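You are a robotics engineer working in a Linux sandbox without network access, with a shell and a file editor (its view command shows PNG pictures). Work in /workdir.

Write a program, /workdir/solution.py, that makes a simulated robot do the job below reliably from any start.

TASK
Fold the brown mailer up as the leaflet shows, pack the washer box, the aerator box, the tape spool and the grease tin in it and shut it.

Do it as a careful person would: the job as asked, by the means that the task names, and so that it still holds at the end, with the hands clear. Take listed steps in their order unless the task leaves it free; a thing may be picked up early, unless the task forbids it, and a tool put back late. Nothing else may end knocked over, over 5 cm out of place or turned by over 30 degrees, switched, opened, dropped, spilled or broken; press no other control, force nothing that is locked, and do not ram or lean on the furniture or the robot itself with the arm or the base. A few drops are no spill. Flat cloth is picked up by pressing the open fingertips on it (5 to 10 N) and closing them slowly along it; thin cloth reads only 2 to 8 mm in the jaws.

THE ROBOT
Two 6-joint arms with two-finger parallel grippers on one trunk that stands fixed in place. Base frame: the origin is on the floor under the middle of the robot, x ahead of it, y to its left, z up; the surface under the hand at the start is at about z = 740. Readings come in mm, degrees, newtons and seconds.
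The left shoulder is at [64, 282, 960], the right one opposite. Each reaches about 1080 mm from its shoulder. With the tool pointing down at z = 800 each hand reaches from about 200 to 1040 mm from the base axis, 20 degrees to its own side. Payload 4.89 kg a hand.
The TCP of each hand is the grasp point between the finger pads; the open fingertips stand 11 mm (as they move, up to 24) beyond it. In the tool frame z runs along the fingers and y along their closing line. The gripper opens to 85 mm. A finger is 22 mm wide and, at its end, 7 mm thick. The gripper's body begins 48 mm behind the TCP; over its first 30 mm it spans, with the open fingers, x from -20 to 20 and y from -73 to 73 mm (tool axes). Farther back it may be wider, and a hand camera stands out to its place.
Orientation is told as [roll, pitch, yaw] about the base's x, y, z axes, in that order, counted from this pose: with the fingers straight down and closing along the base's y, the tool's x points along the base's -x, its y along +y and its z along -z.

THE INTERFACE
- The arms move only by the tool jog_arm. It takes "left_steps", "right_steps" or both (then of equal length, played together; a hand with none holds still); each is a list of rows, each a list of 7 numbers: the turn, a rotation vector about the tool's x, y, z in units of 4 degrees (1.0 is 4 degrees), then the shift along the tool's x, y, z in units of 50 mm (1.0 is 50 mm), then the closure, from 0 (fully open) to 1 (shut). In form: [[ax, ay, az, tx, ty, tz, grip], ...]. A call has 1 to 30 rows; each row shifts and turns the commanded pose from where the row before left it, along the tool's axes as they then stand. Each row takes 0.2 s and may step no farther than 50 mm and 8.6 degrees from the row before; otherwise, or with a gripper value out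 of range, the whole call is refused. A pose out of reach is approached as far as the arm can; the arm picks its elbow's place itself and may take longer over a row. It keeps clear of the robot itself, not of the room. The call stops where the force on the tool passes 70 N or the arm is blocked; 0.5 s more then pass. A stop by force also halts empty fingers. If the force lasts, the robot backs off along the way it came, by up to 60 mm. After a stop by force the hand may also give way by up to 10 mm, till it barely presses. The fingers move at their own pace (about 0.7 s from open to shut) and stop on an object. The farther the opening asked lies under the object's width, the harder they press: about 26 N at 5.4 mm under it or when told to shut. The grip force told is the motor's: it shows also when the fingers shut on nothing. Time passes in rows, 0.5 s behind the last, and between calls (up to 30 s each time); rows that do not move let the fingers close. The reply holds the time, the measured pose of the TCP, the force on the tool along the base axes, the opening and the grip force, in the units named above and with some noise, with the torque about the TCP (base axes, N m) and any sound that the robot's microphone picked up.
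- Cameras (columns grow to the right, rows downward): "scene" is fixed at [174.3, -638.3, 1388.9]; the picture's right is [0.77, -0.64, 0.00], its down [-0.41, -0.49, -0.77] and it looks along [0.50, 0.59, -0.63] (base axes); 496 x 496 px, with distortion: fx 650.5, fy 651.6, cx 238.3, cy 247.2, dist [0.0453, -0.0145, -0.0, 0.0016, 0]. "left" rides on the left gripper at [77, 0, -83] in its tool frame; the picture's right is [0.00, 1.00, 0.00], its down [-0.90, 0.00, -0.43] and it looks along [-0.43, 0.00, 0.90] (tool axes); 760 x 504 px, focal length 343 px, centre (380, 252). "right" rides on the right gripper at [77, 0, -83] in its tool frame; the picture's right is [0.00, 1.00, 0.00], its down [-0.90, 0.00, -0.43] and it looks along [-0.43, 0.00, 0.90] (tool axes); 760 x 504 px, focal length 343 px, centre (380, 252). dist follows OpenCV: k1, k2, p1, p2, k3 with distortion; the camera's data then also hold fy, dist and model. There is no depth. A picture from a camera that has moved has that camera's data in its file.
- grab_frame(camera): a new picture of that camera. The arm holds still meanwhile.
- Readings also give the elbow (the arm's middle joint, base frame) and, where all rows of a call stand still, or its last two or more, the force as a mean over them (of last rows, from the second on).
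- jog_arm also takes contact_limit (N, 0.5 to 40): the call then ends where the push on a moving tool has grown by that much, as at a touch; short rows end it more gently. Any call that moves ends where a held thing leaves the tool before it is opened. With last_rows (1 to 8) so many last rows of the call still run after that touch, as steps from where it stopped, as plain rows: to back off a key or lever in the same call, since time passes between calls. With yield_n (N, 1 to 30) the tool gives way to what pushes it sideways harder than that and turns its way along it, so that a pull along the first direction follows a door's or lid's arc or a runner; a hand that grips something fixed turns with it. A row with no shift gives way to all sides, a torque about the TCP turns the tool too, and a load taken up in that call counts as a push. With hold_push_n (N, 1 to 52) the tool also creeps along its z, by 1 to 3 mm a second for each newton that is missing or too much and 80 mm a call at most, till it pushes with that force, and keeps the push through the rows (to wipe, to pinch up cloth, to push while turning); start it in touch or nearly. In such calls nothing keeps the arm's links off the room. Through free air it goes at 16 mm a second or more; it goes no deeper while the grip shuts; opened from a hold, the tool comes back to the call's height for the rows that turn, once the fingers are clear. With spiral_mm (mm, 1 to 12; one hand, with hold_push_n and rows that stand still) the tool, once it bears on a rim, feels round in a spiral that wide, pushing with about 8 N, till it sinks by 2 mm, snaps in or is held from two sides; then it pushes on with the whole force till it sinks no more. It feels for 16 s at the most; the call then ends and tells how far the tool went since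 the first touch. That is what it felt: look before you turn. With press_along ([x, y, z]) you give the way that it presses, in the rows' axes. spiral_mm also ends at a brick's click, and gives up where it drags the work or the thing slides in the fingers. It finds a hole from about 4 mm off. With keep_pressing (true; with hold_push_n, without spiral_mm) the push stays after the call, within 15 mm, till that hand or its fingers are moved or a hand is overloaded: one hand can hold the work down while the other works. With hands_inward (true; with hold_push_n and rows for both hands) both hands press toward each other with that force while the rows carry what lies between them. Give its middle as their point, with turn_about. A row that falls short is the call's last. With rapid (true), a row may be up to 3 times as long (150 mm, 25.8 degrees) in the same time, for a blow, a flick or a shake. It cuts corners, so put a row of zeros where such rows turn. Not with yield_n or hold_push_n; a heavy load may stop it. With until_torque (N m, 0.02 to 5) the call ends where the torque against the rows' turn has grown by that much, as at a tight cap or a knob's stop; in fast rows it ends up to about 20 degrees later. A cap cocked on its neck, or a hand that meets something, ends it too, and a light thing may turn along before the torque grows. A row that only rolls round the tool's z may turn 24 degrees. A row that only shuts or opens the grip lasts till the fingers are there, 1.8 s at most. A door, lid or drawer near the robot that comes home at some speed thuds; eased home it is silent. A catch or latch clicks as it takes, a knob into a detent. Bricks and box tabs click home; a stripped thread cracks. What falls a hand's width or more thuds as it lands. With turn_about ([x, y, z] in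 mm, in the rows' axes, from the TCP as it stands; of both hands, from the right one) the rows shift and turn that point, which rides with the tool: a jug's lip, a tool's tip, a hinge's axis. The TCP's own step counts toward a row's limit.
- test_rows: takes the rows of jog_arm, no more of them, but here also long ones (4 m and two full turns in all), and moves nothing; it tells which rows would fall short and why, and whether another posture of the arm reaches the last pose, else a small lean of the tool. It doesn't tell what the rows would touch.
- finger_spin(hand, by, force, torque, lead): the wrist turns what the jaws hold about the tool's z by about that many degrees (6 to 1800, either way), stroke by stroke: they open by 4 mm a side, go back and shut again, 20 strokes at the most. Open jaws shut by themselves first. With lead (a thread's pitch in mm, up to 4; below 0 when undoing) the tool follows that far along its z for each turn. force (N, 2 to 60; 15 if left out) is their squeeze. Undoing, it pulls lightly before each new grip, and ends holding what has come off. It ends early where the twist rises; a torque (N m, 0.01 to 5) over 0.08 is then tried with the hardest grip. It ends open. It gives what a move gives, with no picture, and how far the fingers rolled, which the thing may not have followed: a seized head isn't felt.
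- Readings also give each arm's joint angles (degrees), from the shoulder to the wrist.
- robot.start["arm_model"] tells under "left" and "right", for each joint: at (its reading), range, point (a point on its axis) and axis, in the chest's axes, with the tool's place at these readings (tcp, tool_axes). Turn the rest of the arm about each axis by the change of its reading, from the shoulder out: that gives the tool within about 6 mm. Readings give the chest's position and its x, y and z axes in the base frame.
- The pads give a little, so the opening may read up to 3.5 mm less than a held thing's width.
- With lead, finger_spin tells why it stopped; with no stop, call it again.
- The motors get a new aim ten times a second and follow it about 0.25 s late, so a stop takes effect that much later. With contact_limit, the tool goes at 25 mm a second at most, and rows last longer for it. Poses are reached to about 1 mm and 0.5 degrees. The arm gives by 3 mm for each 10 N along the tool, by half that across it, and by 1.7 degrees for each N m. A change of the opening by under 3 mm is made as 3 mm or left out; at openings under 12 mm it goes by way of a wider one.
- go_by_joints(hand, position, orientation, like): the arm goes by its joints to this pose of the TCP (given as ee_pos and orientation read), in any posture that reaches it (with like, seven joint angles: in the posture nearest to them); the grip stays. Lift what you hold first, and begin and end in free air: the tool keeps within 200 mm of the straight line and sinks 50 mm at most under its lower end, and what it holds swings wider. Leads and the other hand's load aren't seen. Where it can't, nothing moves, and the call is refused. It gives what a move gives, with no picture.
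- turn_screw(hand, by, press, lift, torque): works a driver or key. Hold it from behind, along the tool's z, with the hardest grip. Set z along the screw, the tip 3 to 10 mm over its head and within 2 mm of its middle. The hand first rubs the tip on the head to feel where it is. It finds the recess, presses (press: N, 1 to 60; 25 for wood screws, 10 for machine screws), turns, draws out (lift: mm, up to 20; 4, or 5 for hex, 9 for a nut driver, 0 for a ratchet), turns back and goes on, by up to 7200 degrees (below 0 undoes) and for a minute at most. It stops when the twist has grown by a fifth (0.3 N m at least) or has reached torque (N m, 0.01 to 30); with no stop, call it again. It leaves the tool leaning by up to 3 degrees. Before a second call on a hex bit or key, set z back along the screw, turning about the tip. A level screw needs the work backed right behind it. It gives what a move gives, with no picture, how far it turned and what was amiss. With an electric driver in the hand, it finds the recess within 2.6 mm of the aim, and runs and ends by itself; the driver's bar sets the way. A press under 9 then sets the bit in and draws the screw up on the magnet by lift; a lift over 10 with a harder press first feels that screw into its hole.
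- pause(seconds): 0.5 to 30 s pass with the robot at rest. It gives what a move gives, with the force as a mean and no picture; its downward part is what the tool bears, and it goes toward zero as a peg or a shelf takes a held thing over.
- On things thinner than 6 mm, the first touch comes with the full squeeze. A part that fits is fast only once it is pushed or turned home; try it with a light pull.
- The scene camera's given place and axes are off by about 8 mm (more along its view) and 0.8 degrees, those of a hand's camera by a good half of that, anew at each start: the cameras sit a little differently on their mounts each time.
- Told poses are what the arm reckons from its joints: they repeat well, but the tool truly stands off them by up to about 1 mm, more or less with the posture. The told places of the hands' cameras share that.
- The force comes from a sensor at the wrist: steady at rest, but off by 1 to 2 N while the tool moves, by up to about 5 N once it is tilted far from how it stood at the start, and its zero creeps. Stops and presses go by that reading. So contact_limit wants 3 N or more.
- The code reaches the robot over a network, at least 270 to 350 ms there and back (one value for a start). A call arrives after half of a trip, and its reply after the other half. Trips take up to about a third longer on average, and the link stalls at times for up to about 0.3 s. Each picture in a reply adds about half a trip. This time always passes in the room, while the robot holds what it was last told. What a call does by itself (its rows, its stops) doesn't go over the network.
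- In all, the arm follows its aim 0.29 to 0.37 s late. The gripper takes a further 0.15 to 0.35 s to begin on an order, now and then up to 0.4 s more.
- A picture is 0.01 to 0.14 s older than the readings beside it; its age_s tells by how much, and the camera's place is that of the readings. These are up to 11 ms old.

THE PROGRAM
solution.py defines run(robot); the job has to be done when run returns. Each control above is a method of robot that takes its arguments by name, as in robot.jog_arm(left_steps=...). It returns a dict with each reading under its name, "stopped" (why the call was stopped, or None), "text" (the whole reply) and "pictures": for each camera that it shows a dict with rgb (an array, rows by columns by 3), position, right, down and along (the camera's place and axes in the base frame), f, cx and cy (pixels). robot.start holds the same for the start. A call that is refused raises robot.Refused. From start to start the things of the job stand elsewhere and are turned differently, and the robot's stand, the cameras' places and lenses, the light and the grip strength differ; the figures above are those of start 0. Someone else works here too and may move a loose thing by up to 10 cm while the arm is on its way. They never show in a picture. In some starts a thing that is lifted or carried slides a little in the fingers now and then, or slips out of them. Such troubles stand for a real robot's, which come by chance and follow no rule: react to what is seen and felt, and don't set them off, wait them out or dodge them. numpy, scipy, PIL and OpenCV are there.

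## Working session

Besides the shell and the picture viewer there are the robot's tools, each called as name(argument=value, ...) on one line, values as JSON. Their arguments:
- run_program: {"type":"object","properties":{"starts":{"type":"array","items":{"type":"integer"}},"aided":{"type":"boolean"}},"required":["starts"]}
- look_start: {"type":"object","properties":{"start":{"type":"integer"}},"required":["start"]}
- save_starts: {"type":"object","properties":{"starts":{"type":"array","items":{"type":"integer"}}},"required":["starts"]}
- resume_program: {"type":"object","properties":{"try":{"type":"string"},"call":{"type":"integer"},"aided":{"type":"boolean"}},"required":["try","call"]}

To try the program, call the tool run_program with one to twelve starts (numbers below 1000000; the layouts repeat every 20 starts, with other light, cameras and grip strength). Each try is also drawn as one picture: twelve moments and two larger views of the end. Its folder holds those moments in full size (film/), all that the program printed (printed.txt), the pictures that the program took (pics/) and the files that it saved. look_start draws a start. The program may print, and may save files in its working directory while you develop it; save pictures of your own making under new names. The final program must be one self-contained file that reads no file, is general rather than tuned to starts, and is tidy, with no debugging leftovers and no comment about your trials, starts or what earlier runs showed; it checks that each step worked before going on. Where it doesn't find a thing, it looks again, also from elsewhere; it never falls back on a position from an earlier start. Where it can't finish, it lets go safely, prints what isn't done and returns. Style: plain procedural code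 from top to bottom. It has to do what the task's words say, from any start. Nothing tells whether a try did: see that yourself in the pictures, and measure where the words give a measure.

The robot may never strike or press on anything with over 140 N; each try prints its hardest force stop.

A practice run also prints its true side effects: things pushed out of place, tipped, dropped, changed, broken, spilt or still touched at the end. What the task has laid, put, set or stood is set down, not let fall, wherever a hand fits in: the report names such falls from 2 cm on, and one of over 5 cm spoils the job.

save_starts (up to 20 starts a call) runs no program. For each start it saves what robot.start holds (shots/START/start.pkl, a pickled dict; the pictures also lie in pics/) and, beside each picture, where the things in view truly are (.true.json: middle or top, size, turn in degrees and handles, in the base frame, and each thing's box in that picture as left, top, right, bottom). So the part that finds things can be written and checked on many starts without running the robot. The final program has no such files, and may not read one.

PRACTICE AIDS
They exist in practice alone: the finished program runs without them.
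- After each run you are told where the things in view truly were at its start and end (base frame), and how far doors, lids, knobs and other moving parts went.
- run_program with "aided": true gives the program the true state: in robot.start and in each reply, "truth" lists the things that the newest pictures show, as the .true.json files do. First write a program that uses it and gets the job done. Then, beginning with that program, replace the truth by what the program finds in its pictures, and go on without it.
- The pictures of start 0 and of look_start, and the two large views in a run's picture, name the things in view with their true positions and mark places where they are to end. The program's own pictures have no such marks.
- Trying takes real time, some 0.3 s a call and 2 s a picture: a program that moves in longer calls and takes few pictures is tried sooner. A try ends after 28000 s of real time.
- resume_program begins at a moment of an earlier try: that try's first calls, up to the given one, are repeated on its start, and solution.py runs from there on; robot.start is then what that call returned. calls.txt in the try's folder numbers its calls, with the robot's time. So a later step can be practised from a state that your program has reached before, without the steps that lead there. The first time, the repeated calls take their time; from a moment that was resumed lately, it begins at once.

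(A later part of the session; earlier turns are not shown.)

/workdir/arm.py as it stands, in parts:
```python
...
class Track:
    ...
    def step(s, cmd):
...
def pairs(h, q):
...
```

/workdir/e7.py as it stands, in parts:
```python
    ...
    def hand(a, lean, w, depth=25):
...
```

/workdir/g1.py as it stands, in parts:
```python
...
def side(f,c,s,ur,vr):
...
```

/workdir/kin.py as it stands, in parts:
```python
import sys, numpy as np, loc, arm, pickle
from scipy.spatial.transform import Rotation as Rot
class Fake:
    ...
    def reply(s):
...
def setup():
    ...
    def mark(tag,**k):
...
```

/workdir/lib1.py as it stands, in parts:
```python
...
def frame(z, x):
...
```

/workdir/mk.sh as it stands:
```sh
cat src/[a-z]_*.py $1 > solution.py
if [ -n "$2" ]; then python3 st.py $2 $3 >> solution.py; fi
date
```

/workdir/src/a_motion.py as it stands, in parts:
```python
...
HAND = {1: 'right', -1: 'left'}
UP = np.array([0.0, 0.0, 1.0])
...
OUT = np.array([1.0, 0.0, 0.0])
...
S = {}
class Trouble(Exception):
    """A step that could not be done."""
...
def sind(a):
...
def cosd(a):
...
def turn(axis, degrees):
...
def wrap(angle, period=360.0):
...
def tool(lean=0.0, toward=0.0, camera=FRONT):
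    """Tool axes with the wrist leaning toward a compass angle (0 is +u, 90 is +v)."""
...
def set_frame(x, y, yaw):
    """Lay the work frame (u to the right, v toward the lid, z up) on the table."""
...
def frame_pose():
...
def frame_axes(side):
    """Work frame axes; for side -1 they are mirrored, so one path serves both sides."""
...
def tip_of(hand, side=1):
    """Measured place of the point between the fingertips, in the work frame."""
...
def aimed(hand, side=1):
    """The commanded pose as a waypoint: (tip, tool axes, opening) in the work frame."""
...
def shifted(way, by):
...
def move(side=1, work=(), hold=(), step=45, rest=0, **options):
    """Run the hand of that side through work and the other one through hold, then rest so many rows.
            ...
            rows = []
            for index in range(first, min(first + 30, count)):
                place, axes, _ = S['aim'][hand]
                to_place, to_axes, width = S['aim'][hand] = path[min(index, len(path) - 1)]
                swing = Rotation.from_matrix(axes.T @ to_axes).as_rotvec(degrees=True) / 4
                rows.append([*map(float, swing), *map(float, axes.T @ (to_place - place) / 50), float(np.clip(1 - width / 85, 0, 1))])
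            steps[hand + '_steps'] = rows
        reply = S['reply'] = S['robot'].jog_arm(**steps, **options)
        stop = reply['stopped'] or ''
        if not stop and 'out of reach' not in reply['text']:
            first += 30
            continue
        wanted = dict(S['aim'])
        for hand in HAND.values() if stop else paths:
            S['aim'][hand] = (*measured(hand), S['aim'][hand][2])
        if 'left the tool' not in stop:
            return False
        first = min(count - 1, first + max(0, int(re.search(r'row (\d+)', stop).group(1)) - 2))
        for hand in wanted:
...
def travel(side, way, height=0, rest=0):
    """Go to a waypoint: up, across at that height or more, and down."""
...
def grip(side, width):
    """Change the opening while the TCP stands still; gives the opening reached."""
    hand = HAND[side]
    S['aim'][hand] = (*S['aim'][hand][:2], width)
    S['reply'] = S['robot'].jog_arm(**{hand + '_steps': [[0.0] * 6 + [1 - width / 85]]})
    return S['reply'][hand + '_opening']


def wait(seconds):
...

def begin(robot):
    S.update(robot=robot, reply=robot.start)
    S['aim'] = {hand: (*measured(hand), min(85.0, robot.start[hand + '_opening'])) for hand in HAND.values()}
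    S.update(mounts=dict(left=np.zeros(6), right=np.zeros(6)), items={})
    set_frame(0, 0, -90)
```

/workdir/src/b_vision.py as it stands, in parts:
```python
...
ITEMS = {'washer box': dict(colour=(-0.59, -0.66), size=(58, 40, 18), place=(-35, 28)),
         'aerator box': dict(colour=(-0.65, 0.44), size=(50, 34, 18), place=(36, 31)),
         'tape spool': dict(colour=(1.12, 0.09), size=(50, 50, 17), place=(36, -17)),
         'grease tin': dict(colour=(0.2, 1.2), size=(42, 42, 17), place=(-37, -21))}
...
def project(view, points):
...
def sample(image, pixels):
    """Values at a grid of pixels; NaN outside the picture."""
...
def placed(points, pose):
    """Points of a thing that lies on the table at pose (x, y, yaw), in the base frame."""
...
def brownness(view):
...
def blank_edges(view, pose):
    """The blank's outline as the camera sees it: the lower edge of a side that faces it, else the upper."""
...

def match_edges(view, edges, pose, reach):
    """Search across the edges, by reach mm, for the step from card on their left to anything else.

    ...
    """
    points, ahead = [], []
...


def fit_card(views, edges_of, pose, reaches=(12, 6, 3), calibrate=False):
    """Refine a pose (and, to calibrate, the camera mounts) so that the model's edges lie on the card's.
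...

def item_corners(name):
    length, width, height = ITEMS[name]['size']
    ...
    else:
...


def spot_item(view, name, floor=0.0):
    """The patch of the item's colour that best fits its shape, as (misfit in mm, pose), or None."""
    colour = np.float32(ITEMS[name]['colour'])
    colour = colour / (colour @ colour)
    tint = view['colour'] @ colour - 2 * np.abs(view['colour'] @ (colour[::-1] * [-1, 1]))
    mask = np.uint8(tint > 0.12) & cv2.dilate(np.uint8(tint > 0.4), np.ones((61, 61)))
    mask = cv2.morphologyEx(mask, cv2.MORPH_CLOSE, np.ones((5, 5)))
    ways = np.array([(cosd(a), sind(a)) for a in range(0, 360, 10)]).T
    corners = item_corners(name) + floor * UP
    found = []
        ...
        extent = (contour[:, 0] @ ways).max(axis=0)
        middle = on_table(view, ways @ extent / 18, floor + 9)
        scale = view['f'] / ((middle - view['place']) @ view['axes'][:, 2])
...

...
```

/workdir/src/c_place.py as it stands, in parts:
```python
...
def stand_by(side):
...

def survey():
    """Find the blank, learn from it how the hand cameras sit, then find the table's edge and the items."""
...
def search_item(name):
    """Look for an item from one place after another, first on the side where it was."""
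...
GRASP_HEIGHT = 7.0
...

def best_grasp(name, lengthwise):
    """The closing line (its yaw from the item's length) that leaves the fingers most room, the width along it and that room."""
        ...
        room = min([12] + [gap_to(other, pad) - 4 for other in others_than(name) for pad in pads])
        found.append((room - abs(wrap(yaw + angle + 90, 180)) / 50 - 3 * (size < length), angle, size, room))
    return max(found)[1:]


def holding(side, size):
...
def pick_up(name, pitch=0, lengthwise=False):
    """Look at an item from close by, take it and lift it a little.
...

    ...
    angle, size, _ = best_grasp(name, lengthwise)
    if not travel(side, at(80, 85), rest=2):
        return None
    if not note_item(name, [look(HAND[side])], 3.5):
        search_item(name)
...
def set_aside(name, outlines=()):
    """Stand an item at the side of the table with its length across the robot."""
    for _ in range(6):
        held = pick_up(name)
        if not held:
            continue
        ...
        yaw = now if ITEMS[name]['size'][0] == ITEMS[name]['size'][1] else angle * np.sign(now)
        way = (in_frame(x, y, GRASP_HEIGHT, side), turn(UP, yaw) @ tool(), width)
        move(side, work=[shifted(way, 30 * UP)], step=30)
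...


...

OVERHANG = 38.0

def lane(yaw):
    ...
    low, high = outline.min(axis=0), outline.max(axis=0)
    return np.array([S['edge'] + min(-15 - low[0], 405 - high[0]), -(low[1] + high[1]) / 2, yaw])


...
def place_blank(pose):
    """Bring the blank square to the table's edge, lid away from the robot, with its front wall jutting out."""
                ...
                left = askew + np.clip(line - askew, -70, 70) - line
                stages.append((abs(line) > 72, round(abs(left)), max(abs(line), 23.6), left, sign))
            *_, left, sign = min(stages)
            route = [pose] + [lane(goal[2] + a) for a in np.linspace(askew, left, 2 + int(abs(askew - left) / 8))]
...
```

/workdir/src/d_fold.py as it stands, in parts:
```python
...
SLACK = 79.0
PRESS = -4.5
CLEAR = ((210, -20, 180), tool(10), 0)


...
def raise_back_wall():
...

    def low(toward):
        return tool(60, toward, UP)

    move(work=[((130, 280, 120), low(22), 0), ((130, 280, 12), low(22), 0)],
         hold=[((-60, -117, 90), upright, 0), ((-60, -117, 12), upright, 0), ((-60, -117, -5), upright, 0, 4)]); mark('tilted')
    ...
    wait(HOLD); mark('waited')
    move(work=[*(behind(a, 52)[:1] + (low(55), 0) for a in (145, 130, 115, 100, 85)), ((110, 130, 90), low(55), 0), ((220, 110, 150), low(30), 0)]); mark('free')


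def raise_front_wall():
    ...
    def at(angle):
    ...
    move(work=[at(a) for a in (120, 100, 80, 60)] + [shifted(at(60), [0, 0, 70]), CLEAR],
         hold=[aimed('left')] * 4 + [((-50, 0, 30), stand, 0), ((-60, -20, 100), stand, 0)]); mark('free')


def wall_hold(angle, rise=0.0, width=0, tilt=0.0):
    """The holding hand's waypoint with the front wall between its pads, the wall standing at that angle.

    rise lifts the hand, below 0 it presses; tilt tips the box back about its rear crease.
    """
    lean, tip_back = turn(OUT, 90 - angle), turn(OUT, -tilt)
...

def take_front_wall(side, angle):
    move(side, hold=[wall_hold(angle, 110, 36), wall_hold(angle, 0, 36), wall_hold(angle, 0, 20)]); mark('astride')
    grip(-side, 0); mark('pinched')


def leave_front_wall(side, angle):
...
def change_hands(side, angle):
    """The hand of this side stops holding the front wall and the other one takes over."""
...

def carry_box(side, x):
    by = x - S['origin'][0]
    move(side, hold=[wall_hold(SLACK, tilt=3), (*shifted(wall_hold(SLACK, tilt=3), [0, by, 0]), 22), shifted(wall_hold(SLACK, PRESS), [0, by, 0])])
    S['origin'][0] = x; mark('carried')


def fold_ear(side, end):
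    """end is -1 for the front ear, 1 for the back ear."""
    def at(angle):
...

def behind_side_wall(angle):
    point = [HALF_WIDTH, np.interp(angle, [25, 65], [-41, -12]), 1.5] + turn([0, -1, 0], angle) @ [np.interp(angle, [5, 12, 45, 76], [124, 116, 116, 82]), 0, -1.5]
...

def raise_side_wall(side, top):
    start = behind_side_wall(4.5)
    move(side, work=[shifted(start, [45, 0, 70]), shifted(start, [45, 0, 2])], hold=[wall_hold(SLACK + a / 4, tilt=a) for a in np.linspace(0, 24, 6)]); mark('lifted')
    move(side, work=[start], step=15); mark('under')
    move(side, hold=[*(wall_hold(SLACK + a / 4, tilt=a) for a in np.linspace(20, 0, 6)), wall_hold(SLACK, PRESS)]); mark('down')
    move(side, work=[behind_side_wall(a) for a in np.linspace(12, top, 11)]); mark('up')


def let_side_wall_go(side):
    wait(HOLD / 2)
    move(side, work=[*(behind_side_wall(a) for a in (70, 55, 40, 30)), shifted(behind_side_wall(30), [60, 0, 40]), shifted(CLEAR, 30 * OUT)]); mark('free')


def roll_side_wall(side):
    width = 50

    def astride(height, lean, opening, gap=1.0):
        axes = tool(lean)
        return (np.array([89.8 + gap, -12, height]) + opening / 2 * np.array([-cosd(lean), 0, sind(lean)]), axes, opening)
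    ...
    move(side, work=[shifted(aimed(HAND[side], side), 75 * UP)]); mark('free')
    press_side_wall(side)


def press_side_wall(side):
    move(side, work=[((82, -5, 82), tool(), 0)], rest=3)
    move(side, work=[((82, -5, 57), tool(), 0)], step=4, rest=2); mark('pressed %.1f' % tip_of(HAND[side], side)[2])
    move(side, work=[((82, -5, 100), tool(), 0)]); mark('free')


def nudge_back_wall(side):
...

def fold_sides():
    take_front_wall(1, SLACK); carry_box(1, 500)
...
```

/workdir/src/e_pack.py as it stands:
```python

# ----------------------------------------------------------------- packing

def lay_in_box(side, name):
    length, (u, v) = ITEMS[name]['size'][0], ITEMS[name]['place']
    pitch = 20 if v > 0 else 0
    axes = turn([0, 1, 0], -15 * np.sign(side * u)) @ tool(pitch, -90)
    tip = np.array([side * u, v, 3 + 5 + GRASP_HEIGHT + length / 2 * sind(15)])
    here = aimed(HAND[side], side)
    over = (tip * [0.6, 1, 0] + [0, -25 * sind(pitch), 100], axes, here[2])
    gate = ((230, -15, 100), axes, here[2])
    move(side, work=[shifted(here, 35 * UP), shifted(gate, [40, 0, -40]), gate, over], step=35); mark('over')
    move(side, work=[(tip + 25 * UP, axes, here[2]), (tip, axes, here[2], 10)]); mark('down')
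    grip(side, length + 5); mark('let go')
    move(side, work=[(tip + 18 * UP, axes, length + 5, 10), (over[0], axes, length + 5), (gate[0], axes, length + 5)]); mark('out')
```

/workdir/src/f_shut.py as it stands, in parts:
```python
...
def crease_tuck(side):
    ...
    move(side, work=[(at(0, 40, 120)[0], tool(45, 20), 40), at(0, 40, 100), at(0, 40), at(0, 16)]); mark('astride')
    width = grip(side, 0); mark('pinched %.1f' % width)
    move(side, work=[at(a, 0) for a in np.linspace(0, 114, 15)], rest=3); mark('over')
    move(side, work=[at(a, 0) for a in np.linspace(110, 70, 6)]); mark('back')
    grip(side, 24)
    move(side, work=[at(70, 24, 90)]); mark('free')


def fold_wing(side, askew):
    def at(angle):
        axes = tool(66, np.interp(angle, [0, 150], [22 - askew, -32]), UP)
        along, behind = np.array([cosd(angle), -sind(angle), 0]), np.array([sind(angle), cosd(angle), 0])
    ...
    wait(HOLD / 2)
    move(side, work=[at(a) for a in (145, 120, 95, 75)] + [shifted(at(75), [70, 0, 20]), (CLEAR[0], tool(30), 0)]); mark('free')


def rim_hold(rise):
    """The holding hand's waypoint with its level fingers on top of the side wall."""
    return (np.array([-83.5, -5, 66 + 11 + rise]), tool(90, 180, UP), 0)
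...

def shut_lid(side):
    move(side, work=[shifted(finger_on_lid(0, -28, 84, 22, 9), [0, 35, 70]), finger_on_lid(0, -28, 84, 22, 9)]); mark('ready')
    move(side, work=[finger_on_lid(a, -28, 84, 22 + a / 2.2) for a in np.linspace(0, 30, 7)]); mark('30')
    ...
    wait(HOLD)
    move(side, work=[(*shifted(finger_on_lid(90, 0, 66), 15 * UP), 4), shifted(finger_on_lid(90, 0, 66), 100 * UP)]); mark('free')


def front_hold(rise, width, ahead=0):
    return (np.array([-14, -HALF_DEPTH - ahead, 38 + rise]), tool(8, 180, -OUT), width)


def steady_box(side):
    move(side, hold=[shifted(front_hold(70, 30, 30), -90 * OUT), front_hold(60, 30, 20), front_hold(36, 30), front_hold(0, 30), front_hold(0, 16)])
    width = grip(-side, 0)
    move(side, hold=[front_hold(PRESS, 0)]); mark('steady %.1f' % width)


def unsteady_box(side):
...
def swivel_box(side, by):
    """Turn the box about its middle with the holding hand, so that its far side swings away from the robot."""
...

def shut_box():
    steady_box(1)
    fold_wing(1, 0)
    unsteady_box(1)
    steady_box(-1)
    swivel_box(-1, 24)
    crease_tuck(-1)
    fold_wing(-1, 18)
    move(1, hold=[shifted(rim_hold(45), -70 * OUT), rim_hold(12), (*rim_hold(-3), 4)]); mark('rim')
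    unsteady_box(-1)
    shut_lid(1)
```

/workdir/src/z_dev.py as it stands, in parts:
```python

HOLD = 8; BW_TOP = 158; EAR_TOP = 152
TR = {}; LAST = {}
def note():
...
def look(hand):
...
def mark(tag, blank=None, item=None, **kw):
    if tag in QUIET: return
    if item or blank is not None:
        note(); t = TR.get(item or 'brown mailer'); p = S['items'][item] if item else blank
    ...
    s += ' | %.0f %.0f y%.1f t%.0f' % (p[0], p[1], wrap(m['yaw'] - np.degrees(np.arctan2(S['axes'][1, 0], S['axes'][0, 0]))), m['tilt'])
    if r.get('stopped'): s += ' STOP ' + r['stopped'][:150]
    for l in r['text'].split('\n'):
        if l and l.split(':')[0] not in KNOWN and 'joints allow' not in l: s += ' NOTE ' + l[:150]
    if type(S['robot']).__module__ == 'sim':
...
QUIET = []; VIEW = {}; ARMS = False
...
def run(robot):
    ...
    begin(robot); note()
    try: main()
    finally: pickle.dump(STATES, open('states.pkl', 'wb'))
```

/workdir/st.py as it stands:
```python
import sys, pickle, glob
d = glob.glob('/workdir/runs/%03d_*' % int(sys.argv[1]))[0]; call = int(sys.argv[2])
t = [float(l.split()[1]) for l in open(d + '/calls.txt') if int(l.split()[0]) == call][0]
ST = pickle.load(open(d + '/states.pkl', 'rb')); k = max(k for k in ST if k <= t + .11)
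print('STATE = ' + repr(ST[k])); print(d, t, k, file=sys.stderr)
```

```bash
cd /workdir && python3 - <<'E'
import re
def sub(f,*pairs):
    s=open(f).read()
    for a,b in zip(pairs[::2],pairs[1::2]):
        assert s.count(a)==1,(f,a,s.count(a)); s=s.replace(a,b)
    open(f,'w').write(s)
open('ed.py','w').write('''def sub(f,*pairs):
    f='/workdir/src/'+f+'.py'; s=open(f).read()
    for a,b in zip(pairs[::2],pairs[1::2]):
        assert s.count(a)==1,(f,a,s.count(a)); s=s.replace(a,b)
    open(f,'w').write(s)
''')
from ed import sub
sub('a_motion',"        stop = reply['stopped'] or ''\n","        stop = reply['stopped'] or ''\n        S['clicks'] += reply['text'].count('click')\n",
 "items={})","items={}, clicks=0)",
 "    return S['reply'][hand + '_opening']\n","    S['clicks'] += S['reply']['text'].count('click')\n    return S['reply'][hand + '_opening']\n",
 "def begin(robot):",'''def attempt(step, complaint, *arguments, tries=3):
    """Run a step until it tells that it has worked."""
    if not any(step(*arguments) for _ in range(tries)):
        raise Trouble(complaint)


def begin(robot):''')
sub('b_vision',"def match_edges(",'''def side_edges(view, pose):
    """The outline of the side walls, while they still lie flat."""
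    edges = blank_edges(view, pose)
    return edges[np.all((np.abs(edges[..., 0]) > 137) & (np.abs(edges[..., 1]) < 59), axis=1)]


def box_edges(view, pose):
    """The outer edges of the rim at the front and the sides, seen from above the box."""
    rim = np.array([(-90, 25, 64), (-90, -58, 64), (90, -58, 64), (90, 25, 64)], float)
    return np.stack([rim[:-1], rim[1:]], axis=1)


def shows_card(view, side, us, vs, zs):
    """Whether the camera sees card at a grid of places in the work frame."""
    points = np.stack(np.meshgrid(us, vs, zs), axis=-1).reshape(1, -1, 3)
    return np.mean(sample(brownness(view), project(view, S['origin'] + points @ frame_axes(side).T)) > 0.55) > 0.5


def match_edges(''',
'''def spot_item(view, name, floor=0.0):
    """The patch of the item's colour that best fits its shape, as (misfit in mm, pose), or None."""
    colour = np.float32(ITEMS[name]['colour'])
    colour = colour / (colour @ colour)
    tint = view['colour'] @ colour - 2 * np.abs(view['colour'] @ (colour[::-1] * [-1, 1]))
''','''def tint_of(view, name):
    """How much each pixel has of the item's colour, about 1 on the item."""
    colour = np.float32(ITEMS[name]['colour'])
    colour = colour / (colour @ colour)
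    return view['colour'] @ colour - 2 * np.abs(view['colour'] @ (colour[::-1] * [-1, 1]))


def spot_item(view, name):
    """The patch of the item's colour that best fits its shape, as (misfit in mm, pose), or None."""
    tint = tint_of(view, name)
''',"item_corners(name) + floor * UP","item_corners(name)","floor + 9","9")
sub('c_place',"OVERHANG = 38.0","OVERHANG = 52.0",
"    return np.array([S['edge'] + min(-15 - low[0], 405 - high[0]), -(low[1] + high[1]) / 2, yaw])",
"""    fingers = 150 * abs(cosd(yaw)) + 68 * abs(sind(yaw))
    return np.array([S['edge'] + max(min(-15 - low[0], 405 - high[0]), fingers + 8), -(low[1] + high[1]) / 2, yaw])""",
"""            *_, left, sign = min(stages)""","""            *_, left, sign = min(stages)""",
"""                stages.append((abs(line) > 72, round""","""                beyond = abs(line) > 72 or pose[0] - 165 * abs(sind(line)) < S['edge']
                stages.append((beyond, round""",
"""        held = pick_up(name)
""","""        pitch = 20 * too_far(name)
        held = pick_up(name, pitch)
""","turn(UP, yaw) @ tool(), width)","turn(UP, yaw) @ tool(pitch, -90), width)",
"def best_grasp(",'''def too_far(name):
    """Whether the item lies too far from the shoulder for an upright hand."""
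    x, y, _ = S['items'][name]
    return np.hypot(x - 64, abs(y) - 282) > 820


def best_grasp(''',
"180)) / 50 - 3","180)) / (8 if too_far(name) else 50) - 3",
"""    if not travel(side, at(80, 85), rest=2):
        return None
""","""    travel(side, at(80, 85), rest=2)
""",
"""def survey():""",'''def side_look(side):
    """A picture of the mailer from above its side, with the camera turned outward."""
    travel(side, ((150, -5, 190), tool(camera=OUT), 0), rest=2)
    return look(HAND[side])


def refit(view, edges_of):
    """Lay the work frame on the mailer as the view shows it; gives how far it had strayed, in mm at its side."""
    old = frame_pose()
    for shift in ((0, 0, 0), (20, 0, 0), (-20, 0, 0), (0, 20, 0), (0, -20, 0), (45, 0, 0), (-45, 0, 0), (0, 45, 0), (0, -45, 0)):
        pose, share = fit_card([view], edges_of, old + shift, (14, 8, 4, 3))
        if share > 0.6:
            set_frame(*pose); mark('refit %.2f by %s' % (share, np.round(pose - old, 1)), blank=pose)
            return np.linalg.norm((pose - old) * [1, 1, 1.6])
    raise Trouble('the mailer does not look as it should')


def survey():''')
sub('d_fold',"PRESS = -4.5\n","PRESS = -4.5\nSET_TIME = 8.0\n",
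"""    def low(toward):
        return tool(60, toward, UP)
""","""    def low(toward):
        far = np.interp(S['origin'][0], [480, 600], [0, 26]) * np.interp(toward, [22, 55], [1, 0.3])
        return tool(60, toward - far, UP)
""","BW_TOP","158",
"((220, 110, 150), low(30), 0)]); mark('free')\n","""((220, 110, 150), low(30), 0), shifted(CLEAR, [20, 20, 10])]); mark('free')
    view = side_look(1)
    refit(view, side_edges)
    return not shows_card(view, 1, (25, 45, 65), (205, 230, 255), 0)
""",
"""((-60, -20, 100), stand, 0)]); mark('free')
""","""((-60, -20, 100), stand, 0)]); mark('free')
    refit(side_look(1), side_edges)
    move(work=[CLEAR])
    if take_front_wall(1, SLACK):
        return True
    leave_front_wall(1, SLACK)
    return False
""",
"""def take_front_wall(side, angle):
    move(side, hold=[wall_hold(angle, 110, 36), wall_hold(angle, 0, 36), wall_hold(angle, 0, 20)]); mark('astride')
    grip(-side, 0); mark('pinched')
""",'''def pinching(side):
    """Whether one thickness of card is between the pads."""
    return 1.2 < S['reply'][HAND[side] + '_opening'] < 6


def take_front_wall(side, angle):
    move(side, hold=[wall_hold(angle, 110, 36), wall_hold(angle, 0, 36), wall_hold(angle, 0, 20)]); mark('astride')
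    grip(-side, 0); mark('pinched %.1f' % S['reply'][HAND[-side] + '_opening'])
    return pinching(-side)
''',
"""    take_front_wall(side, angle)
    leave_front_wall(-side, angle)
    move(side, hold=[wall_hold(angle, PRESS)])
""","""    if not take_front_wall(side, angle):
        raise Trouble('the front wall could not be taken over')
    leave_front_wall(-side, angle)
    move(side, hold=[wall_hold(angle, PRESS)])


def check_hold(side, view, angle):
    \"\"\"Take the front wall anew if the box has slid in the holding hand or out of it; gives whether it had not.\"\"\"
    held = S['origin'], S['axes']
    if refit(view, side_edges) < 3 and pinching(-side):
        return True
    seen = S['origin'], S['axes']
    S['origin'], S['axes'] = held
    leave_front_wall(side, angle)
    S['origin'], S['axes'] = seen
    refit(side_look(side), side_edges)
    move(side, work=[CLEAR])
    if not take_front_wall(side, angle):
        raise Trouble('the front wall could not be taken again')
    move(side, hold=[wall_hold(angle, PRESS)])
    return False
""",
"""def carry_box(side, x):
    by = x - S['origin'][0]
    move(side, hold=[wall_hold(SLACK, tilt=3), (*shifted(wall_hold(SLACK, tilt=3), [0, by, 0]), 22), shifted(wall_hold(SLACK, PRESS), [0, by, 0])])
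    S['origin'][0] = x; mark('carried')
""",'''def carry_box():
    """Bring the box wholly onto the table, square to the robot and to where both hands reach round it."""
    x = max(500, S['edge'] + 80)
    move(hold=[wall_hold(SLACK, tilt=3)])
    set_frame(x, 0, -90)
    move(hold=[(*wall_hold(SLACK, tilt=3), 22), wall_hold(SLACK, PRESS)]); mark('carried')
    check_hold(1, side_look(1), SLACK)
    move(work=[CLEAR])
    return abs(S['origin'][0] - x) < 12 and abs(wrap(frame_pose()[2] + 90)) < 4
''',
"""def behind_side_wall(""",'''def fold_ears(side):
    for end in (1, -1):
        fold_ear(side, end)
    view = side_look(side)
    move(side, work=[CLEAR])
    check_hold(side, view, SLACK)
    return not any(shows_card(view, side, (108, 116, 124), v, (42, 50)) for v in (60, -66))


def behind_side_wall(''',
"""def raise_side_wall(side, top):
""","""def raise_side_wall(side):
""",
"""    move(side, work=[start], step=15); mark('under')
""","""    if pinching(-side):
        move(side, work=[start], step=15); mark('under')
""",
"""    move(side, work=[behind_side_wall(a) for a in np.linspace(12, top, 11)]); mark('up')


def let_side_wall_go(side):
    wait(HOLD / 2)
    move(side, work=[*(behind_side_wall(a) for a in (70, 55, 40, 30)), shifted(behind_side_wall(30), [60, 0, 40]), shifted(CLEAR, 30 * OUT)]); mark('free')
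""","""    if pinching(-side):
        move(side, work=[behind_side_wall(a) for a in np.linspace(12, 86, 11)]); mark('up')
        wait(SET_TIME / 2)
        move(side, work=[*(behind_side_wall(a) for a in (70, 55, 40, 30)), shifted(behind_side_wall(30), [60, 0, 40])]); mark('free')
    move(side, work=[shifted(CLEAR, 30 * OUT)])
    view = side_look(side)
    move(side, work=[shifted(CLEAR, 30 * OUT)])
    if not shows_card(view, side, (206, 214), (-30, 0, 30), 0):
        return True
    check_hold(side, view, SLACK)
    return False
""",
"""    width = 50

""","""    width = 50
    S['clicks'] = 0

""",
"""    press_side_wall(side)


def press_side_wall(side):
""",'''    return thick


def press_side_wall(side):
    """Press the doubled wall down until its tabs click into the slots."""
''',
"""    move(side, work=[((82, -5, 100), tool(), 0)]); mark('free')
""","""    low = tip_of(HAND[side], side)[2] < 67.5
    move(side, work=[((82, -5, 100), tool(), 0)]); mark('free')
    return low and S['clicks'] > 0


def lock_side_wall(side):
    if not 6 < roll_side_wall(side) < 14:
        raise Trouble('the %s side wall did not roll over' % HAND[side])
    attempt(press_side_wall, 'the %s side wall did not lock' % HAND[side], side)
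""")
s=open('src/d_fold.py').read(); s=s[:s.index('def fold_sides')]+'''def fold_box():
    attempt(raise_back_wall, 'the back wall does not stand')
    attempt(raise_front_wall, 'the front wall does not stand')
    attempt(carry_box, 'the mailer could not be moved onto the table')
    attempt(fold_ears, 'the right ears are not folded in', 1)
    change_hands(-1, SLACK)
    attempt(fold_ears, 'the left ears are not folded in', -1)
    attempt(raise_side_wall, 'the left side wall is not raised', -1)
    change_hands(1, SLACK)
    attempt(raise_side_wall, 'the right side wall is not raised', 1)
    nudge_back_wall(1)
    lock_side_wall(1)
    change_hands(-1, 90)
    lock_side_wall(-1)
    move(-1, work=[CLEAR])
    leave_front_wall(-1, 90)
'''
open('src/d_fold.py','w').write(s.replace('HOLD','SET_TIME'))
s=open('src/f_shut.py').read(); open('src/f_shut.py','w').write(s.replace('HOLD','SET_TIME'))
open('src/e_pack.py','w').write('''
# ----------------------------------------------------------------- packing

def top_look(side):
    """Look down into the box, lay the work frame on it and stand by."""
    travel(side, ((0, 30, 270), tool(), 85), rest=2)
    view = look(HAND[side])
    stand_by(side)
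    refit(view, box_edges)
    return view


def in_box(view, name):
    floor = np.stack(np.meshgrid(np.arange(-76, 77, 2), np.arange(-52, 53, 2), [20]), axis=-1)[:, :, 0]
    area = 4 * np.sum(sample(np.float32(tint_of(view, name)), project(view, placed(floor, frame_pose()))) > 0.5); mark('%s area %d' % (name, area))
    return area > 100


def lay_in_box(side, name, pitch):
    """Carry the held item in from the side and set it on its place, tipped a little so that the hand clears the wall."""
    length, (u, v) = ITEMS[name]['size'][0], ITEMS[name]['place']
    axes = turn([0, 1, 0], -15 * np.sign(side * u)) @ tool(pitch, -90)
    tip = np.array([side * u, v, 3 + 5 + GRASP_HEIGHT + length / 2 * sind(15)])
    here = aimed(HAND[side], side)
    above = (tip * [0.6, 1, 0] + [0, -25 * sind(pitch), 100], axes, here[2])
    gate = ((230, -15, 100), axes, here[2])
    move(side, work=[shifted(gate, [60, 0, -60]), gate, above], step=35); mark('over')
    if holding(side, length):
        move(side, work=[(tip + 25 * UP, axes, here[2])])
        move(side, work=[(tip, axes, here[2])], step=6, contact_limit=6); mark('down')
        grip(side, length + 5); mark('let go')
        move(side, work=[(*shifted(aimed(HAND[side], side), 18 * UP), 10), (above[0], axes, length + 5)])
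    move(side, work=[(gate[0], axes, length + 5)]); mark('out')


def pack(name):
    length, width, _ = ITEMS[name]['size']
    x, _, yaw = S['items'][name]
    askew = abs(wrap(yaw + 90, 180)) if length > width else 0
    if too_far(name) or x < 440 or askew > 50 or best_grasp(name, True)[2] < 6:
        set_aside(name)
    pitch = 20 if ITEMS[name]['place'][1] > 0 else 0
    held = pick_up(name, pitch, lengthwise=True)
    if not held:
        return False
    lay_in_box(held[0], name, pitch)
    if in_box(top_look(held[0]), name):
        del S['items'][name]
        return True
    search_item(name)
    return False


def pack_box():
    stand_by(-1)
    top_look(1)
    for name in ITEMS:
        attempt(pack, 'the %s is not in the box' % name, name, tries=7)
    view = top_look(1)
    for name in ITEMS:
        if not in_box(view, name):
            raise Trouble('the %s is not to be seen in the box' % name)
''')
sub('f_shut',"""    width = grip(side, 0); mark('pinched %.1f' % width)
    move(side, work=[at(a, 0) for a in np.linspace(0, 114, 15)], rest=3); mark('over')
    move(side, work=[at(a, 0) for a in np.linspace(110, 70, 6)]); mark('back')
    grip(side, 24)
    move(side, work=[at(70, 24, 90)]); mark('free')
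""","""    width = grip(side, 0); mark('pinched %.1f' % width)
    if not pinching(side):
        move(side, work=[at(0, 40), at(0, 40, 100)])
        return False
    move(side, work=[at(a, 0) for a in np.linspace(0, 114, 15)], rest=3); mark('over')
    move(side, work=[at(a, 0) for a in np.linspace(110, 70, 6)]); mark('back')
    grip(side, 24)
    move(side, work=[at(70, 24, 90)]); mark('free')
    return True
""",
"""(CLEAR[0], tool(30), 0)]); mark('free')
""","""(CLEAR[0], tool(30), 0)]); mark('free')
    view = side_look(side)
    move(side, work=[(CLEAR[0], tool(30), 0)])
    return not shows_card(view, side, (108, 116, 124), 60, (115, 128, 140))
""",
"""    move(side, hold=[front_hold(PRESS, 0)]); mark('steady %.1f' % width)
""","""    if not pinching(-side):
        raise Trouble('the box could not be steadied')
    move(side, hold=[front_hold(PRESS, 0)]); mark('steady %.1f' % width)
""",
"""def shut_lid(side):
""","""def shut_lid(side):
""",
"""100 * UP)]); mark('free')
""","""100 * UP)]); mark('free')
    stand_by(-side)
    travel(side, ((0, 110, 170), tool(), 85), rest=2)
    view = look(HAND[side]); mark('looked')
    stand_by(side)
    refit(view, box_edges)
    return not shows_card(view, side, (-50, -25, 25, 50), (-66, 72), 66)
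""")
s=open('src/f_shut.py').read(); s=s[:s.index('def shut_box')]+'''def shut_box():
    move(work=[CLEAR])
    steady_box(1)
    attempt(fold_wing, 'the right wing is not folded in', 1, 0)
    unsteady_box(1)
    steady_box(-1)
    swivel_box(-1, 24)
    attempt(crease_tuck, 'the tuck flap is not creased', -1)
    attempt(fold_wing, 'the left wing is not folded in', -1, 18)
    move(1, hold=[shifted(rim_hold(45), -70 * OUT), rim_hold(12), (*rim_hold(-3), 4)]); mark('rim')
    unsteady_box(-1)
    if not shut_lid(1):
        raise Trouble('the lid is not shut')
'''
open('src/f_shut.py','w').write(s)
sub('z_dev',"HOLD = 8; BW_TOP = 158; EAR_TOP = 152\n","","    try: main()\n","    try: main()\n    except Trouble as t: print('TROUBLE', t)\n",
"    if tag in QUIET: return\n","    if tag in QUIET or tag.startswith('saw') and sys._getframe(2).f_code.co_name == 'find_blank': return\n","TR = {}; LAST","import sys\nTR = {}; LAST",
"""    if r.get('stopped'): s += ' STOP ' + r['stopped'][:150]""","""    if r.get('stopped'): s += ' STOP ' + r['stopped'][:60]""",
"'joints allow' not in l:","'joints allow' not in l and not l.startswith('stop'):")
E
cat > r7.py <<'E'
def main():
    place_blank(survey()); mark('placed')
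    fold_box(); pack_box(); shut_box(); mark('end')
E
cat > kin2.py <<'E'
from kin import *
import warnings; warnings.simplefilter('ignore')
for xe in (330,430,530):
    print('xe',xe); G,r=setup(); S=G['S']; S['edge']=xe
    G['look']=lambda h:G['mark']('look'); G['refit']=lambda *a:0; G['shows_card']=lambda *a:False; G['in_box']=lambda *a:True; G['note_item']=lambda *a:True
    G['holding']=lambda *a:True; ro=G['roll_side_wall']; G['roll_side_wall']=lambda s:ro(s)*0+9
    S['items']={n:np.array(p) for n,p in zip(G['ITEMS'],((600,410,90),(600,-410,90),(700,410,0),(700,-410,0)))}
    G['look_with_both'](xe+100,0,140,280)
    G['set_frame'](xe+69,0,-90)
    G['fold_box'](); G['pack_box'](); G['shut_box'](); print(r.t)
E
python3 kin2.py | grep -v "gap 58$\|l:low 3.$"
```

```text
xe 330
    raise_front_wall ready  r:own 19 w3-beam
    fold_wing free  r:step 30
    fold_wing free  l:step 25
614.7000000000048
xe 430
    fold_wing free  r:step 30
    fold_wing free  l:step 25
613.3000000000048
xe 530
    fold_wing free  r:step 27
    fold_wing free  l:step 23
614.5000000000048
```

```bash
cd /workdir && cat >> src/z_dev.py <<'E'
import builtins
def print(*a):
    with open('log.txt', 'a') as f: builtins.print(*a, file=f)
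    if a and str(a[0]).startswith('TROUBLE'): builtins.print(*a)
E
sh mk.sh r7.py
```

```text
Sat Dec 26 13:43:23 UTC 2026
```

run_program(starts=[46,42], aided=true)

```text
start 46: the program ran to its end; ended at 279 s after 137 calls; force stops 3, the hardest at 70 N; side effects: parcel left side is still touched; picture: runs/029_start46/film.png
truly, at the start (base frame, mm): brown mailer middle [542.0, 30.0, 741.0], turned 125.0 degrees; washer box middle [525.0, 336.0, 749.0], turned 104.0 degrees; brown mailer inside top [539.0, 27.0, 743.0], turned 125.0 degrees; aerator box middle [424.0, -351.0, 749.0], turned -123.0 degrees; tape spool middle [399.0, 278.0, 748.0], turned -19.0 degrees; grease tin middle [591.0, -258.0, 748.0], turned -134.0 degrees; brown mailer left inner wall middle [650.0, -126.0, 741.0], turned to 0.0 degrees (shut 90.0, open 0.0); brown mailer right front ear middle [550.0, 170.0, 741.0], turned to -0.0 degrees (shut 90.0, open 0.0); brown mailer left wall top middle [630.0, -97.0, 741.0], turned to 0.0 degrees (shut 90.0, open 0.0); brown mailer front wall middle [614.0, 80.0, 741.0], turned to 0.0 degrees (shut 90.0, open 0.0); brown mailer left outer wall middle [610.0, -69.0, 741.0], turned to -0.0 degrees (shut 90.0, open 0.0); brown mailer left back ear middle [534.0, -110.0, 741.0], turned to 0.0 degrees (shut 90.0, open 0.0); mailer leaflet middle [910.0, 10.0, 873.0], turned -89.0 degrees; brown mailer left lid wing middle [456.0, -152.0, 741.0], turned to 0.0 degrees (shut 90.0, open 0.0); brown mailer right outer wall middle [473.0, 128.0, 741.0], turned to -0.0 degrees (shut 90.0, open 0.0); brown mailer right wall top middle [454.0, 157.0, 741.0], turned to 0.0 degrees (shut 90.0, open 0.0)
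truly, at the end (base frame, mm): brown mailer middle [398.0, 0.0, 741.0], turned -90.0 degrees; washer box middle [595.0, 410.0, 749.0], turned 90.0 degrees; brown mailer inside top [402.0, 0.0, 743.0], turned -90.0 degrees; aerator box middle [595.0, -410.0, 749.0], turned -90.0 degrees; tape spool middle [492.0, 410.0, 748.0], turned -19.0 degrees; grease tin middle [700.0, -411.0, 748.0], turned -133.0 degrees; brown mailer left outer wall middle [398.0, 120.0, 741.0], turned to -0.1 degrees (shut 90.0, open 0.0); brown mailer left wall top middle [398.0, 155.0, 741.0], turned to 1.0 degrees (shut 90.0, open 0.0); brown mailer left inner wall middle [398.0, 190.0, 742.0], turned to 0.3 degrees (shut 90.0, open 0.0); brown mailer left back ear middle [463.0, 109.0, 772.0], turned to -17.2 degrees (shut 90.0, open 0.0); brown mailer left front ear middle [312.0, 110.0, 742.0], turned to 1.4 degrees (shut 90.0, open 0.0); brown mailer left lid wing middle [454.0, 101.0, 860.0], turned to 0.1 degrees (shut 90.0, open 0.0); brown mailer right lid wing middle [454.0, -100.0, 860.0], turned to 0.0 degrees (shut 90.0, open 0.0); brown mailer back wall middle [455.0, 0.0, 773.0], turned to 89.2 degrees (shut 90.0, open 0.0); brown mailer tuck flap middle [452.0, 0.0, 942.0], turned to 1.3 degrees (shut 90.0, open 0.0); brown mailer front wall middle [311.0, 0.0, 741.0], turned to -0.0 degrees (shut 90.0, open 0.0)
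truly, parts that move: brown mailer left inner wall turns from 90 (shut) to 0 (open) degrees: 0 at the start, 0 to 0.3 on the way, 0.3 at the end; brown mailer right front ear turns from 90 (shut) to 0 (open) degrees: -0 at the start, -0 to -0 on the way, 0 at the end; brown mailer left wall top turns from 90 (shut) to 0 (open) degrees: 0 at the start, 0 to 1 on the way, 1 at the end; brown mailer front wall turns from 90 (shut) to 0 (open) degrees: 0 at the start, -3.7 to 0 on the way, -0 at the end; brown mailer left outer wall turns from 90 (shut) to 0 (open) degrees: -0 at the start, -0.1 to 3.5 on the way, -0.1 at the end; brown mailer left back ear turns from 90 (shut) to 0 (open) degrees: 0 at the start, -38.5 to 2.9 on the way, -17.2 at the end; brown mailer left lid wing turns from 90 (shut) to 0 (open) degrees: 0 at the start, 0 to 0.1 on the way, 0.1 at the end; brown mailer right outer wall turns from 90 (shut) to 0 (open) degrees: -0 at the start, -0 to -0 on the way, 0 at the end
TROUBLE the mailer does not look as it should

start 42: the program ran to its end; ended at 214 s after 101 calls; force stops 0; side effects: parcel left side is still touched; picture: runs/029_start42/film.png
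truly, at the start (base frame, mm): brown mailer middle [721.0, 132.0, 741.0], turned -14.0 degrees; washer box middle [584.0, 259.0, 749.0], turned 75.0 degrees; brown mailer inside top [722.0, 136.0, 743.0], turned -14.0 degrees; aerator box middle [617.0, -89.0, 749.0], turned -120.0 degrees; tape spool middle [929.0, 355.0, 748.0], turned 174.0 degrees; grease tin middle [664.0, -362.0, 748.0], turned -175.0 degrees; brown mailer left lid wing middle [665.0, 325.0, 741.0], turned to 0.0 degrees (shut 90.0, open 0.0); brown mailer tuck flap middle [783.0, 381.0, 741.0], turned to -0.0 degrees (shut 90.0, open 0.0); brown mailer left back ear middle [635.0, 242.0, 741.0], turned to 0.0 degrees (shut 90.0, open 0.0); brown mailer lid middle [763.0, 301.0, 741.0], turned to -0.0 degrees (shut 90.0, open 0.0); brown mailer left front ear middle [593.0, 74.0, 741.0], turned to -0.0 degrees (shut 90.0, open 0.0); brown mailer front wall middle [700.0, 47.0, 741.0], turned to 0.0 degrees (shut 90.0, open 0.0); brown mailer back wall middle [742.0, 217.0, 741.0], turned to -0.0 degrees (shut 90.0, open 0.0); brown mailer left wall top middle [570.0, 169.0, 741.0], turned to -0.0 degrees (shut 90.0, open 0.0); brown mailer left inner wall middle [537.0, 177.0, 741.0], turned to -0.0 degrees (shut 90.0, open 0.0); brown mailer left outer wall middle [604.0, 161.0, 741.0], turned to -0.0 degrees (shut 90.0, open 0.0)
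truly, at the end (base frame, mm): brown mailer middle [607.0, 3.0, 741.0], turned -83.0 degrees; washer box middle [681.0, 439.0, 749.0], turned 90.0 degrees; brown mailer inside top [611.0, 3.0, 743.0], turned -83.0 degrees; aerator box middle [711.0, -411.0, 749.0], turned -90.0 degrees; tape spool middle [606.0, 439.0, 748.0], turned 173.0 degrees; grease tin middle [607.0, -411.0, 748.0], turned -174.0 degrees; brown mailer left outer wall middle [593.0, 122.0, 741.0], turned to -0.1 degrees (shut 90.0, open 0.0); brown mailer left wall top middle [589.0, 156.0, 741.0], turned to 1.2 degrees (shut 90.0, open 0.0); brown mailer left inner wall middle [585.0, 190.0, 742.0], turned to 0.0 degrees (shut 90.0, open 0.0); brown mailer left front ear middle [508.0, 102.0, 742.0], turned to 1.3 degrees (shut 90.0, open 0.0); brown mailer left back ear middle [677.0, 122.0, 756.0], turned to -0.5 degrees (shut 90.0, open 0.0); brown mailer left lid wing middle [683.0, 113.0, 822.0], turned to -0.8 degrees (shut 90.0, open 0.0); brown mailer front wall middle [520.0, -8.0, 742.0], turned to 0.1 degrees (shut 90.0, open 0.0); brown mailer back wall middle [691.0, 13.0, 757.0], turned to 29.3 degrees (shut 90.0, open 0.0); brown mailer lid middle [695.0, 13.0, 822.0], turned to 86.2 degrees (shut 90.0, open 0.0); brown mailer tuck flap middle [660.0, 9.0, 897.0], turned to -0.9 degrees (shut 90.0, open 0.0)
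truly, parts that move: brown mailer left lid wing turns from 90 (shut) to 0 (open) degrees: 0 at the start, -8.7 to 0 on the way, -0.8 at the end; brown mailer tuck flap turns from 90 (shut) to 0 (open) degrees: -0 at the start, -0.9 to 0.1 on the way, -0.9 at the end; brown mailer left back ear turns from 90 (shut) to 0 (open) degrees: 0 at the start, -0.5 to 3.1 on the way, -0.5 at the end; brown mailer lid turns from 90 (shut) to 0 (open) degrees: -0 at the start, -0.1 to 139.4 on the way, 86.2 at the end; brown mailer left front ear turns from 90 (shut) to 0 (open) degrees: -0 at the start, -0 to 3.6 on the way, 1.3 at the end; brown mailer front wall turns from 90 (shut) to 0 (open) degrees: 0 at the start, -3.5 to 0.1 on the way, 0.1 at the end; brown mailer back wall turns from 90 (shut) to 0 (open) degrees: -0 at the start, -0 to 64.6 on the way, 29.3 at the end; brown mailer left wall top turns from 90 (shut) to 0 (open) degrees: -0 at the start, -0 to 1.2 on the way, 1.2 at the end
TROUBLE the mailer does not look as it should
```

```bash
cd /workdir; grep -v " saw \|gripped\|set aside" runs/029_start46/log.txt | cut -c1-190; echo; grep -v " saw \|gripped\|set aside" runs/029_start42/log.txt | cut -c1-190 | tail -14; cat runs/022_start14/printed.txt | head -14 | cut -c1-160; python3 mont.py 2 n 1 $(ls runs/029_start46/pics/*.png | tail -1) $(ls runs/029_start42/pics/*.png | tail -1)
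```

```text
 46.3 calibrated 0.95 [[-5.2, -4.4, -0.7, -0.3, -0.5, -0.3], [-5.9, 2.0, -4.1, -0.0, 0.1, -0.1]]  (542 30 125) err 0 0 -0.2
 46.3 edge 330.5  | -30 542 y-145.0 t0
140.6 blank 0.95  (542 30 125) err -0 0 -0.2
145.7 hover 0.87  (541 30 -235) err -1 -0 -0.2
154.8 slid     rF[-0 -2 3]e2  | 508 82 y-178.0 t0
161.0 blank 0.95  (507 83 182) err -1 1 0.4
166.8 hover 0.54  (508 83 -177) err -0 1 0.6
176.0 MOVE ENDED stopped in row 23 (right hand): the force on the tool passed its limit at 70 N (the readings are from after the stop); the commanded pose is now the measured one []
176.0 slid     lF[-1 -1 3]e0  | 453 24 y-117.0 t0 STOP stopped in row 23 (right hand): the force on the tool passed
180.0 blank 0.93  (452 24 243) err -1 -0 -0.2
184.5 hover 0.59  (452 24 -117) err -1 -0 -0.2
189.9 MOVE ENDED stopped in row 5 (left hand): the force on the tool passed its limit at 70 N (the readings are from after the stop); the commanded pose is now the measured one []
189.9 slid     rF[-2 -2 6]e0  | 457 15 y-118.0 t0 STOP stopped in row 5 (left hand): the force on the tool passed i
194.1 blank 0.94  (456 15 242) err -1 0 -0.1
198.6 hover 0.61  (456 15 -118) err -1 0 -0.0
204.8 MOVE ENDED stopped in row 9 (right hand): the force on the tool passed its limit at 70 N (the readings are from after the stop); the commanded pose is now the measured one []
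204.8 slid      | 443 -2 y-104.0 t0 STOP stopped in row 9 (right hand): the force on the tool passed 
208.9 blank 0.93  (444 -1 256) err -0 1 -0.3
213.3 hover 0.60  (444 -1 -104) err -0 1 -0.4
219.7 slid     lF[3 0 7]e3 rF[-2 -3 4]e1  | 441 0 y-92.0 t0
225.4 blank 0.95  (440 0 268) err -1 0 -0.4
229.8 hover 0.61  (440 -0 -92) err -1 -0 -0.4
236.1 slid     lF[3 -2 6]e2 rF[4 0 4]e2  | 401 -1 y-90.0 t0
241.7 blank 0.95  (400 -0 270) err -1 1 -0.2
241.7 placed    | 1 1 y0.2 t0
247.4 tilted   rF[-0 4 -1]e1 FW=-4 | 1 -2 y-0.8 t12
249.5 under    lF[2 1 2]e2 rF[0 3 -2]e0  | 1 -2 y-0.8 t12
252.7 held     lF[2 -0 24]e7 rF[1 3 -2]e0 BW=6 FW=-1 LBE=3 LFE=4 LOW=4 L=5 | -1 -2 y0.2 t4
259.6 over     lF[2 1 24]e7 rF[-1 9 24]e9 BW=144 LBE=-14 LFE=1 LOW=0 RBE=-13 | -0 -2 y0.2 t0
268.5 waited   lF[2 0 24]e7 rF[1 7 11]e4 BW=151 LBE=-38 RBE=-38 | -0 -2 y0.2 t0
273.8 free     lF[0 2 24]e7 BW=89 LBE=-17 L=2 | -0 -2 y0.2 t0
TROUBLE the mailer does not look as it should

142.8 hover 0.55  (720 130 -14) err -1 -2 -0.1
155.8 slid     rF[1 -2 4]e2  | 639 -1 y-88.0 t0
161.0 blank 0.95  (637 -0 272) err -2 1 -0.3
165.1 hover 0.58  (638 -1 -88) err -1 -0 -0.2
171.0 slid     rF[2 -1 3]e1  | 599 -1 y-89.0 t0
176.5 blank 0.94  (597 -1 270) err -2 0 -0.6
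176.5 placed    | 0 2 y0.6 t0
182.2 tilted   lF[0 1 2]e3 FW=-4 | 0 1 y0.6 t7
184.1 under    RLW=-2 | -3 -3 y1.6 t9
187.3 held     lF[1 -0 19]e7 rF[1 1 -1]e1 BW=6 FW=-1 LBE=3 LFE=4 LOW=4 L=5 | -4 -2 y1.6 t4
194.1 over     lF[1 1 18]e7 rF[1 0 17]e6 BW=64 LBE=0 LLW=-8 LOW=0 L=139 RLW=-9 | -3 7 y5.6 t0
203.0 waited   lF[0 0 18]e7 rF[1 -0 16]e6  | -3 7 y5.6 t0
208.9 free     lF[1 0 18]e7 BW=29 FW=0 LFE=1 LLW=-1 L=86 | -4 10 y6.6 t0
TROUBLE the mailer does not look as it should
  2.8 snap     lF[-0 1 -2]e1  | -36 75 y6.0 t0
 12.6 slid     lF[1 2 2]e1 rF[2 1 3]e1  | 448 4 y-90.0 t0
 14.3 placed    | 0 0 y0.0 t0
 18.1 tilted   rF[2 1 1]e1 FW=-3 | -0 -1 y0.0 t9
 23.5 held     lF[3 -1 20]e7 BW=6 FW=-1 LBE=3 LFE=4 LOW=4 L=5 | -1 -2 y0.0 t4
 28.4 130      lF[4 -1 21]e6 rF[3 1 2]e1 BW=125 LBE=-1 LFE=1 LOW=0 | -1 -2 y0.0 t0
 30.6 hop      lF[2 -2 23]e7 rF[2 1 0]e1 BW=120 | -0 -10 y-2.0 t0
 33.2 142      lF[2 -2 23]e7 rF[3 2 4]e1 BW=126 L=2 | -0 -10 y-2.0 t0
 35.0 150      lF[2 -2 23]e7 rF[3 2 4]e1 BW=136 | -0 -10 y-2.0 t0
 37.0 over     lF[2 -2 23]e7 rF[0 6 14]e5 BW=141 LBE=-8 RBE=-8 | -0 -10 y-2.0 t0
 45.8 waited   lF[2 -1 23]e7 rF[1 5 11]e3 BW=143 LBE=-16 RBE=-16 | -0 -10 y-2.0 t0
 49.8 free     lF[2 -2 22]e7 rF[2 0 -0]e1 BW=84 LBE=-4 | -0 -10 y-2.0 t0
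 49.8 end      lF[2 -2 22]e7 rF[2 0 -0]e1  | -0 -10 y-2.0 t0
```

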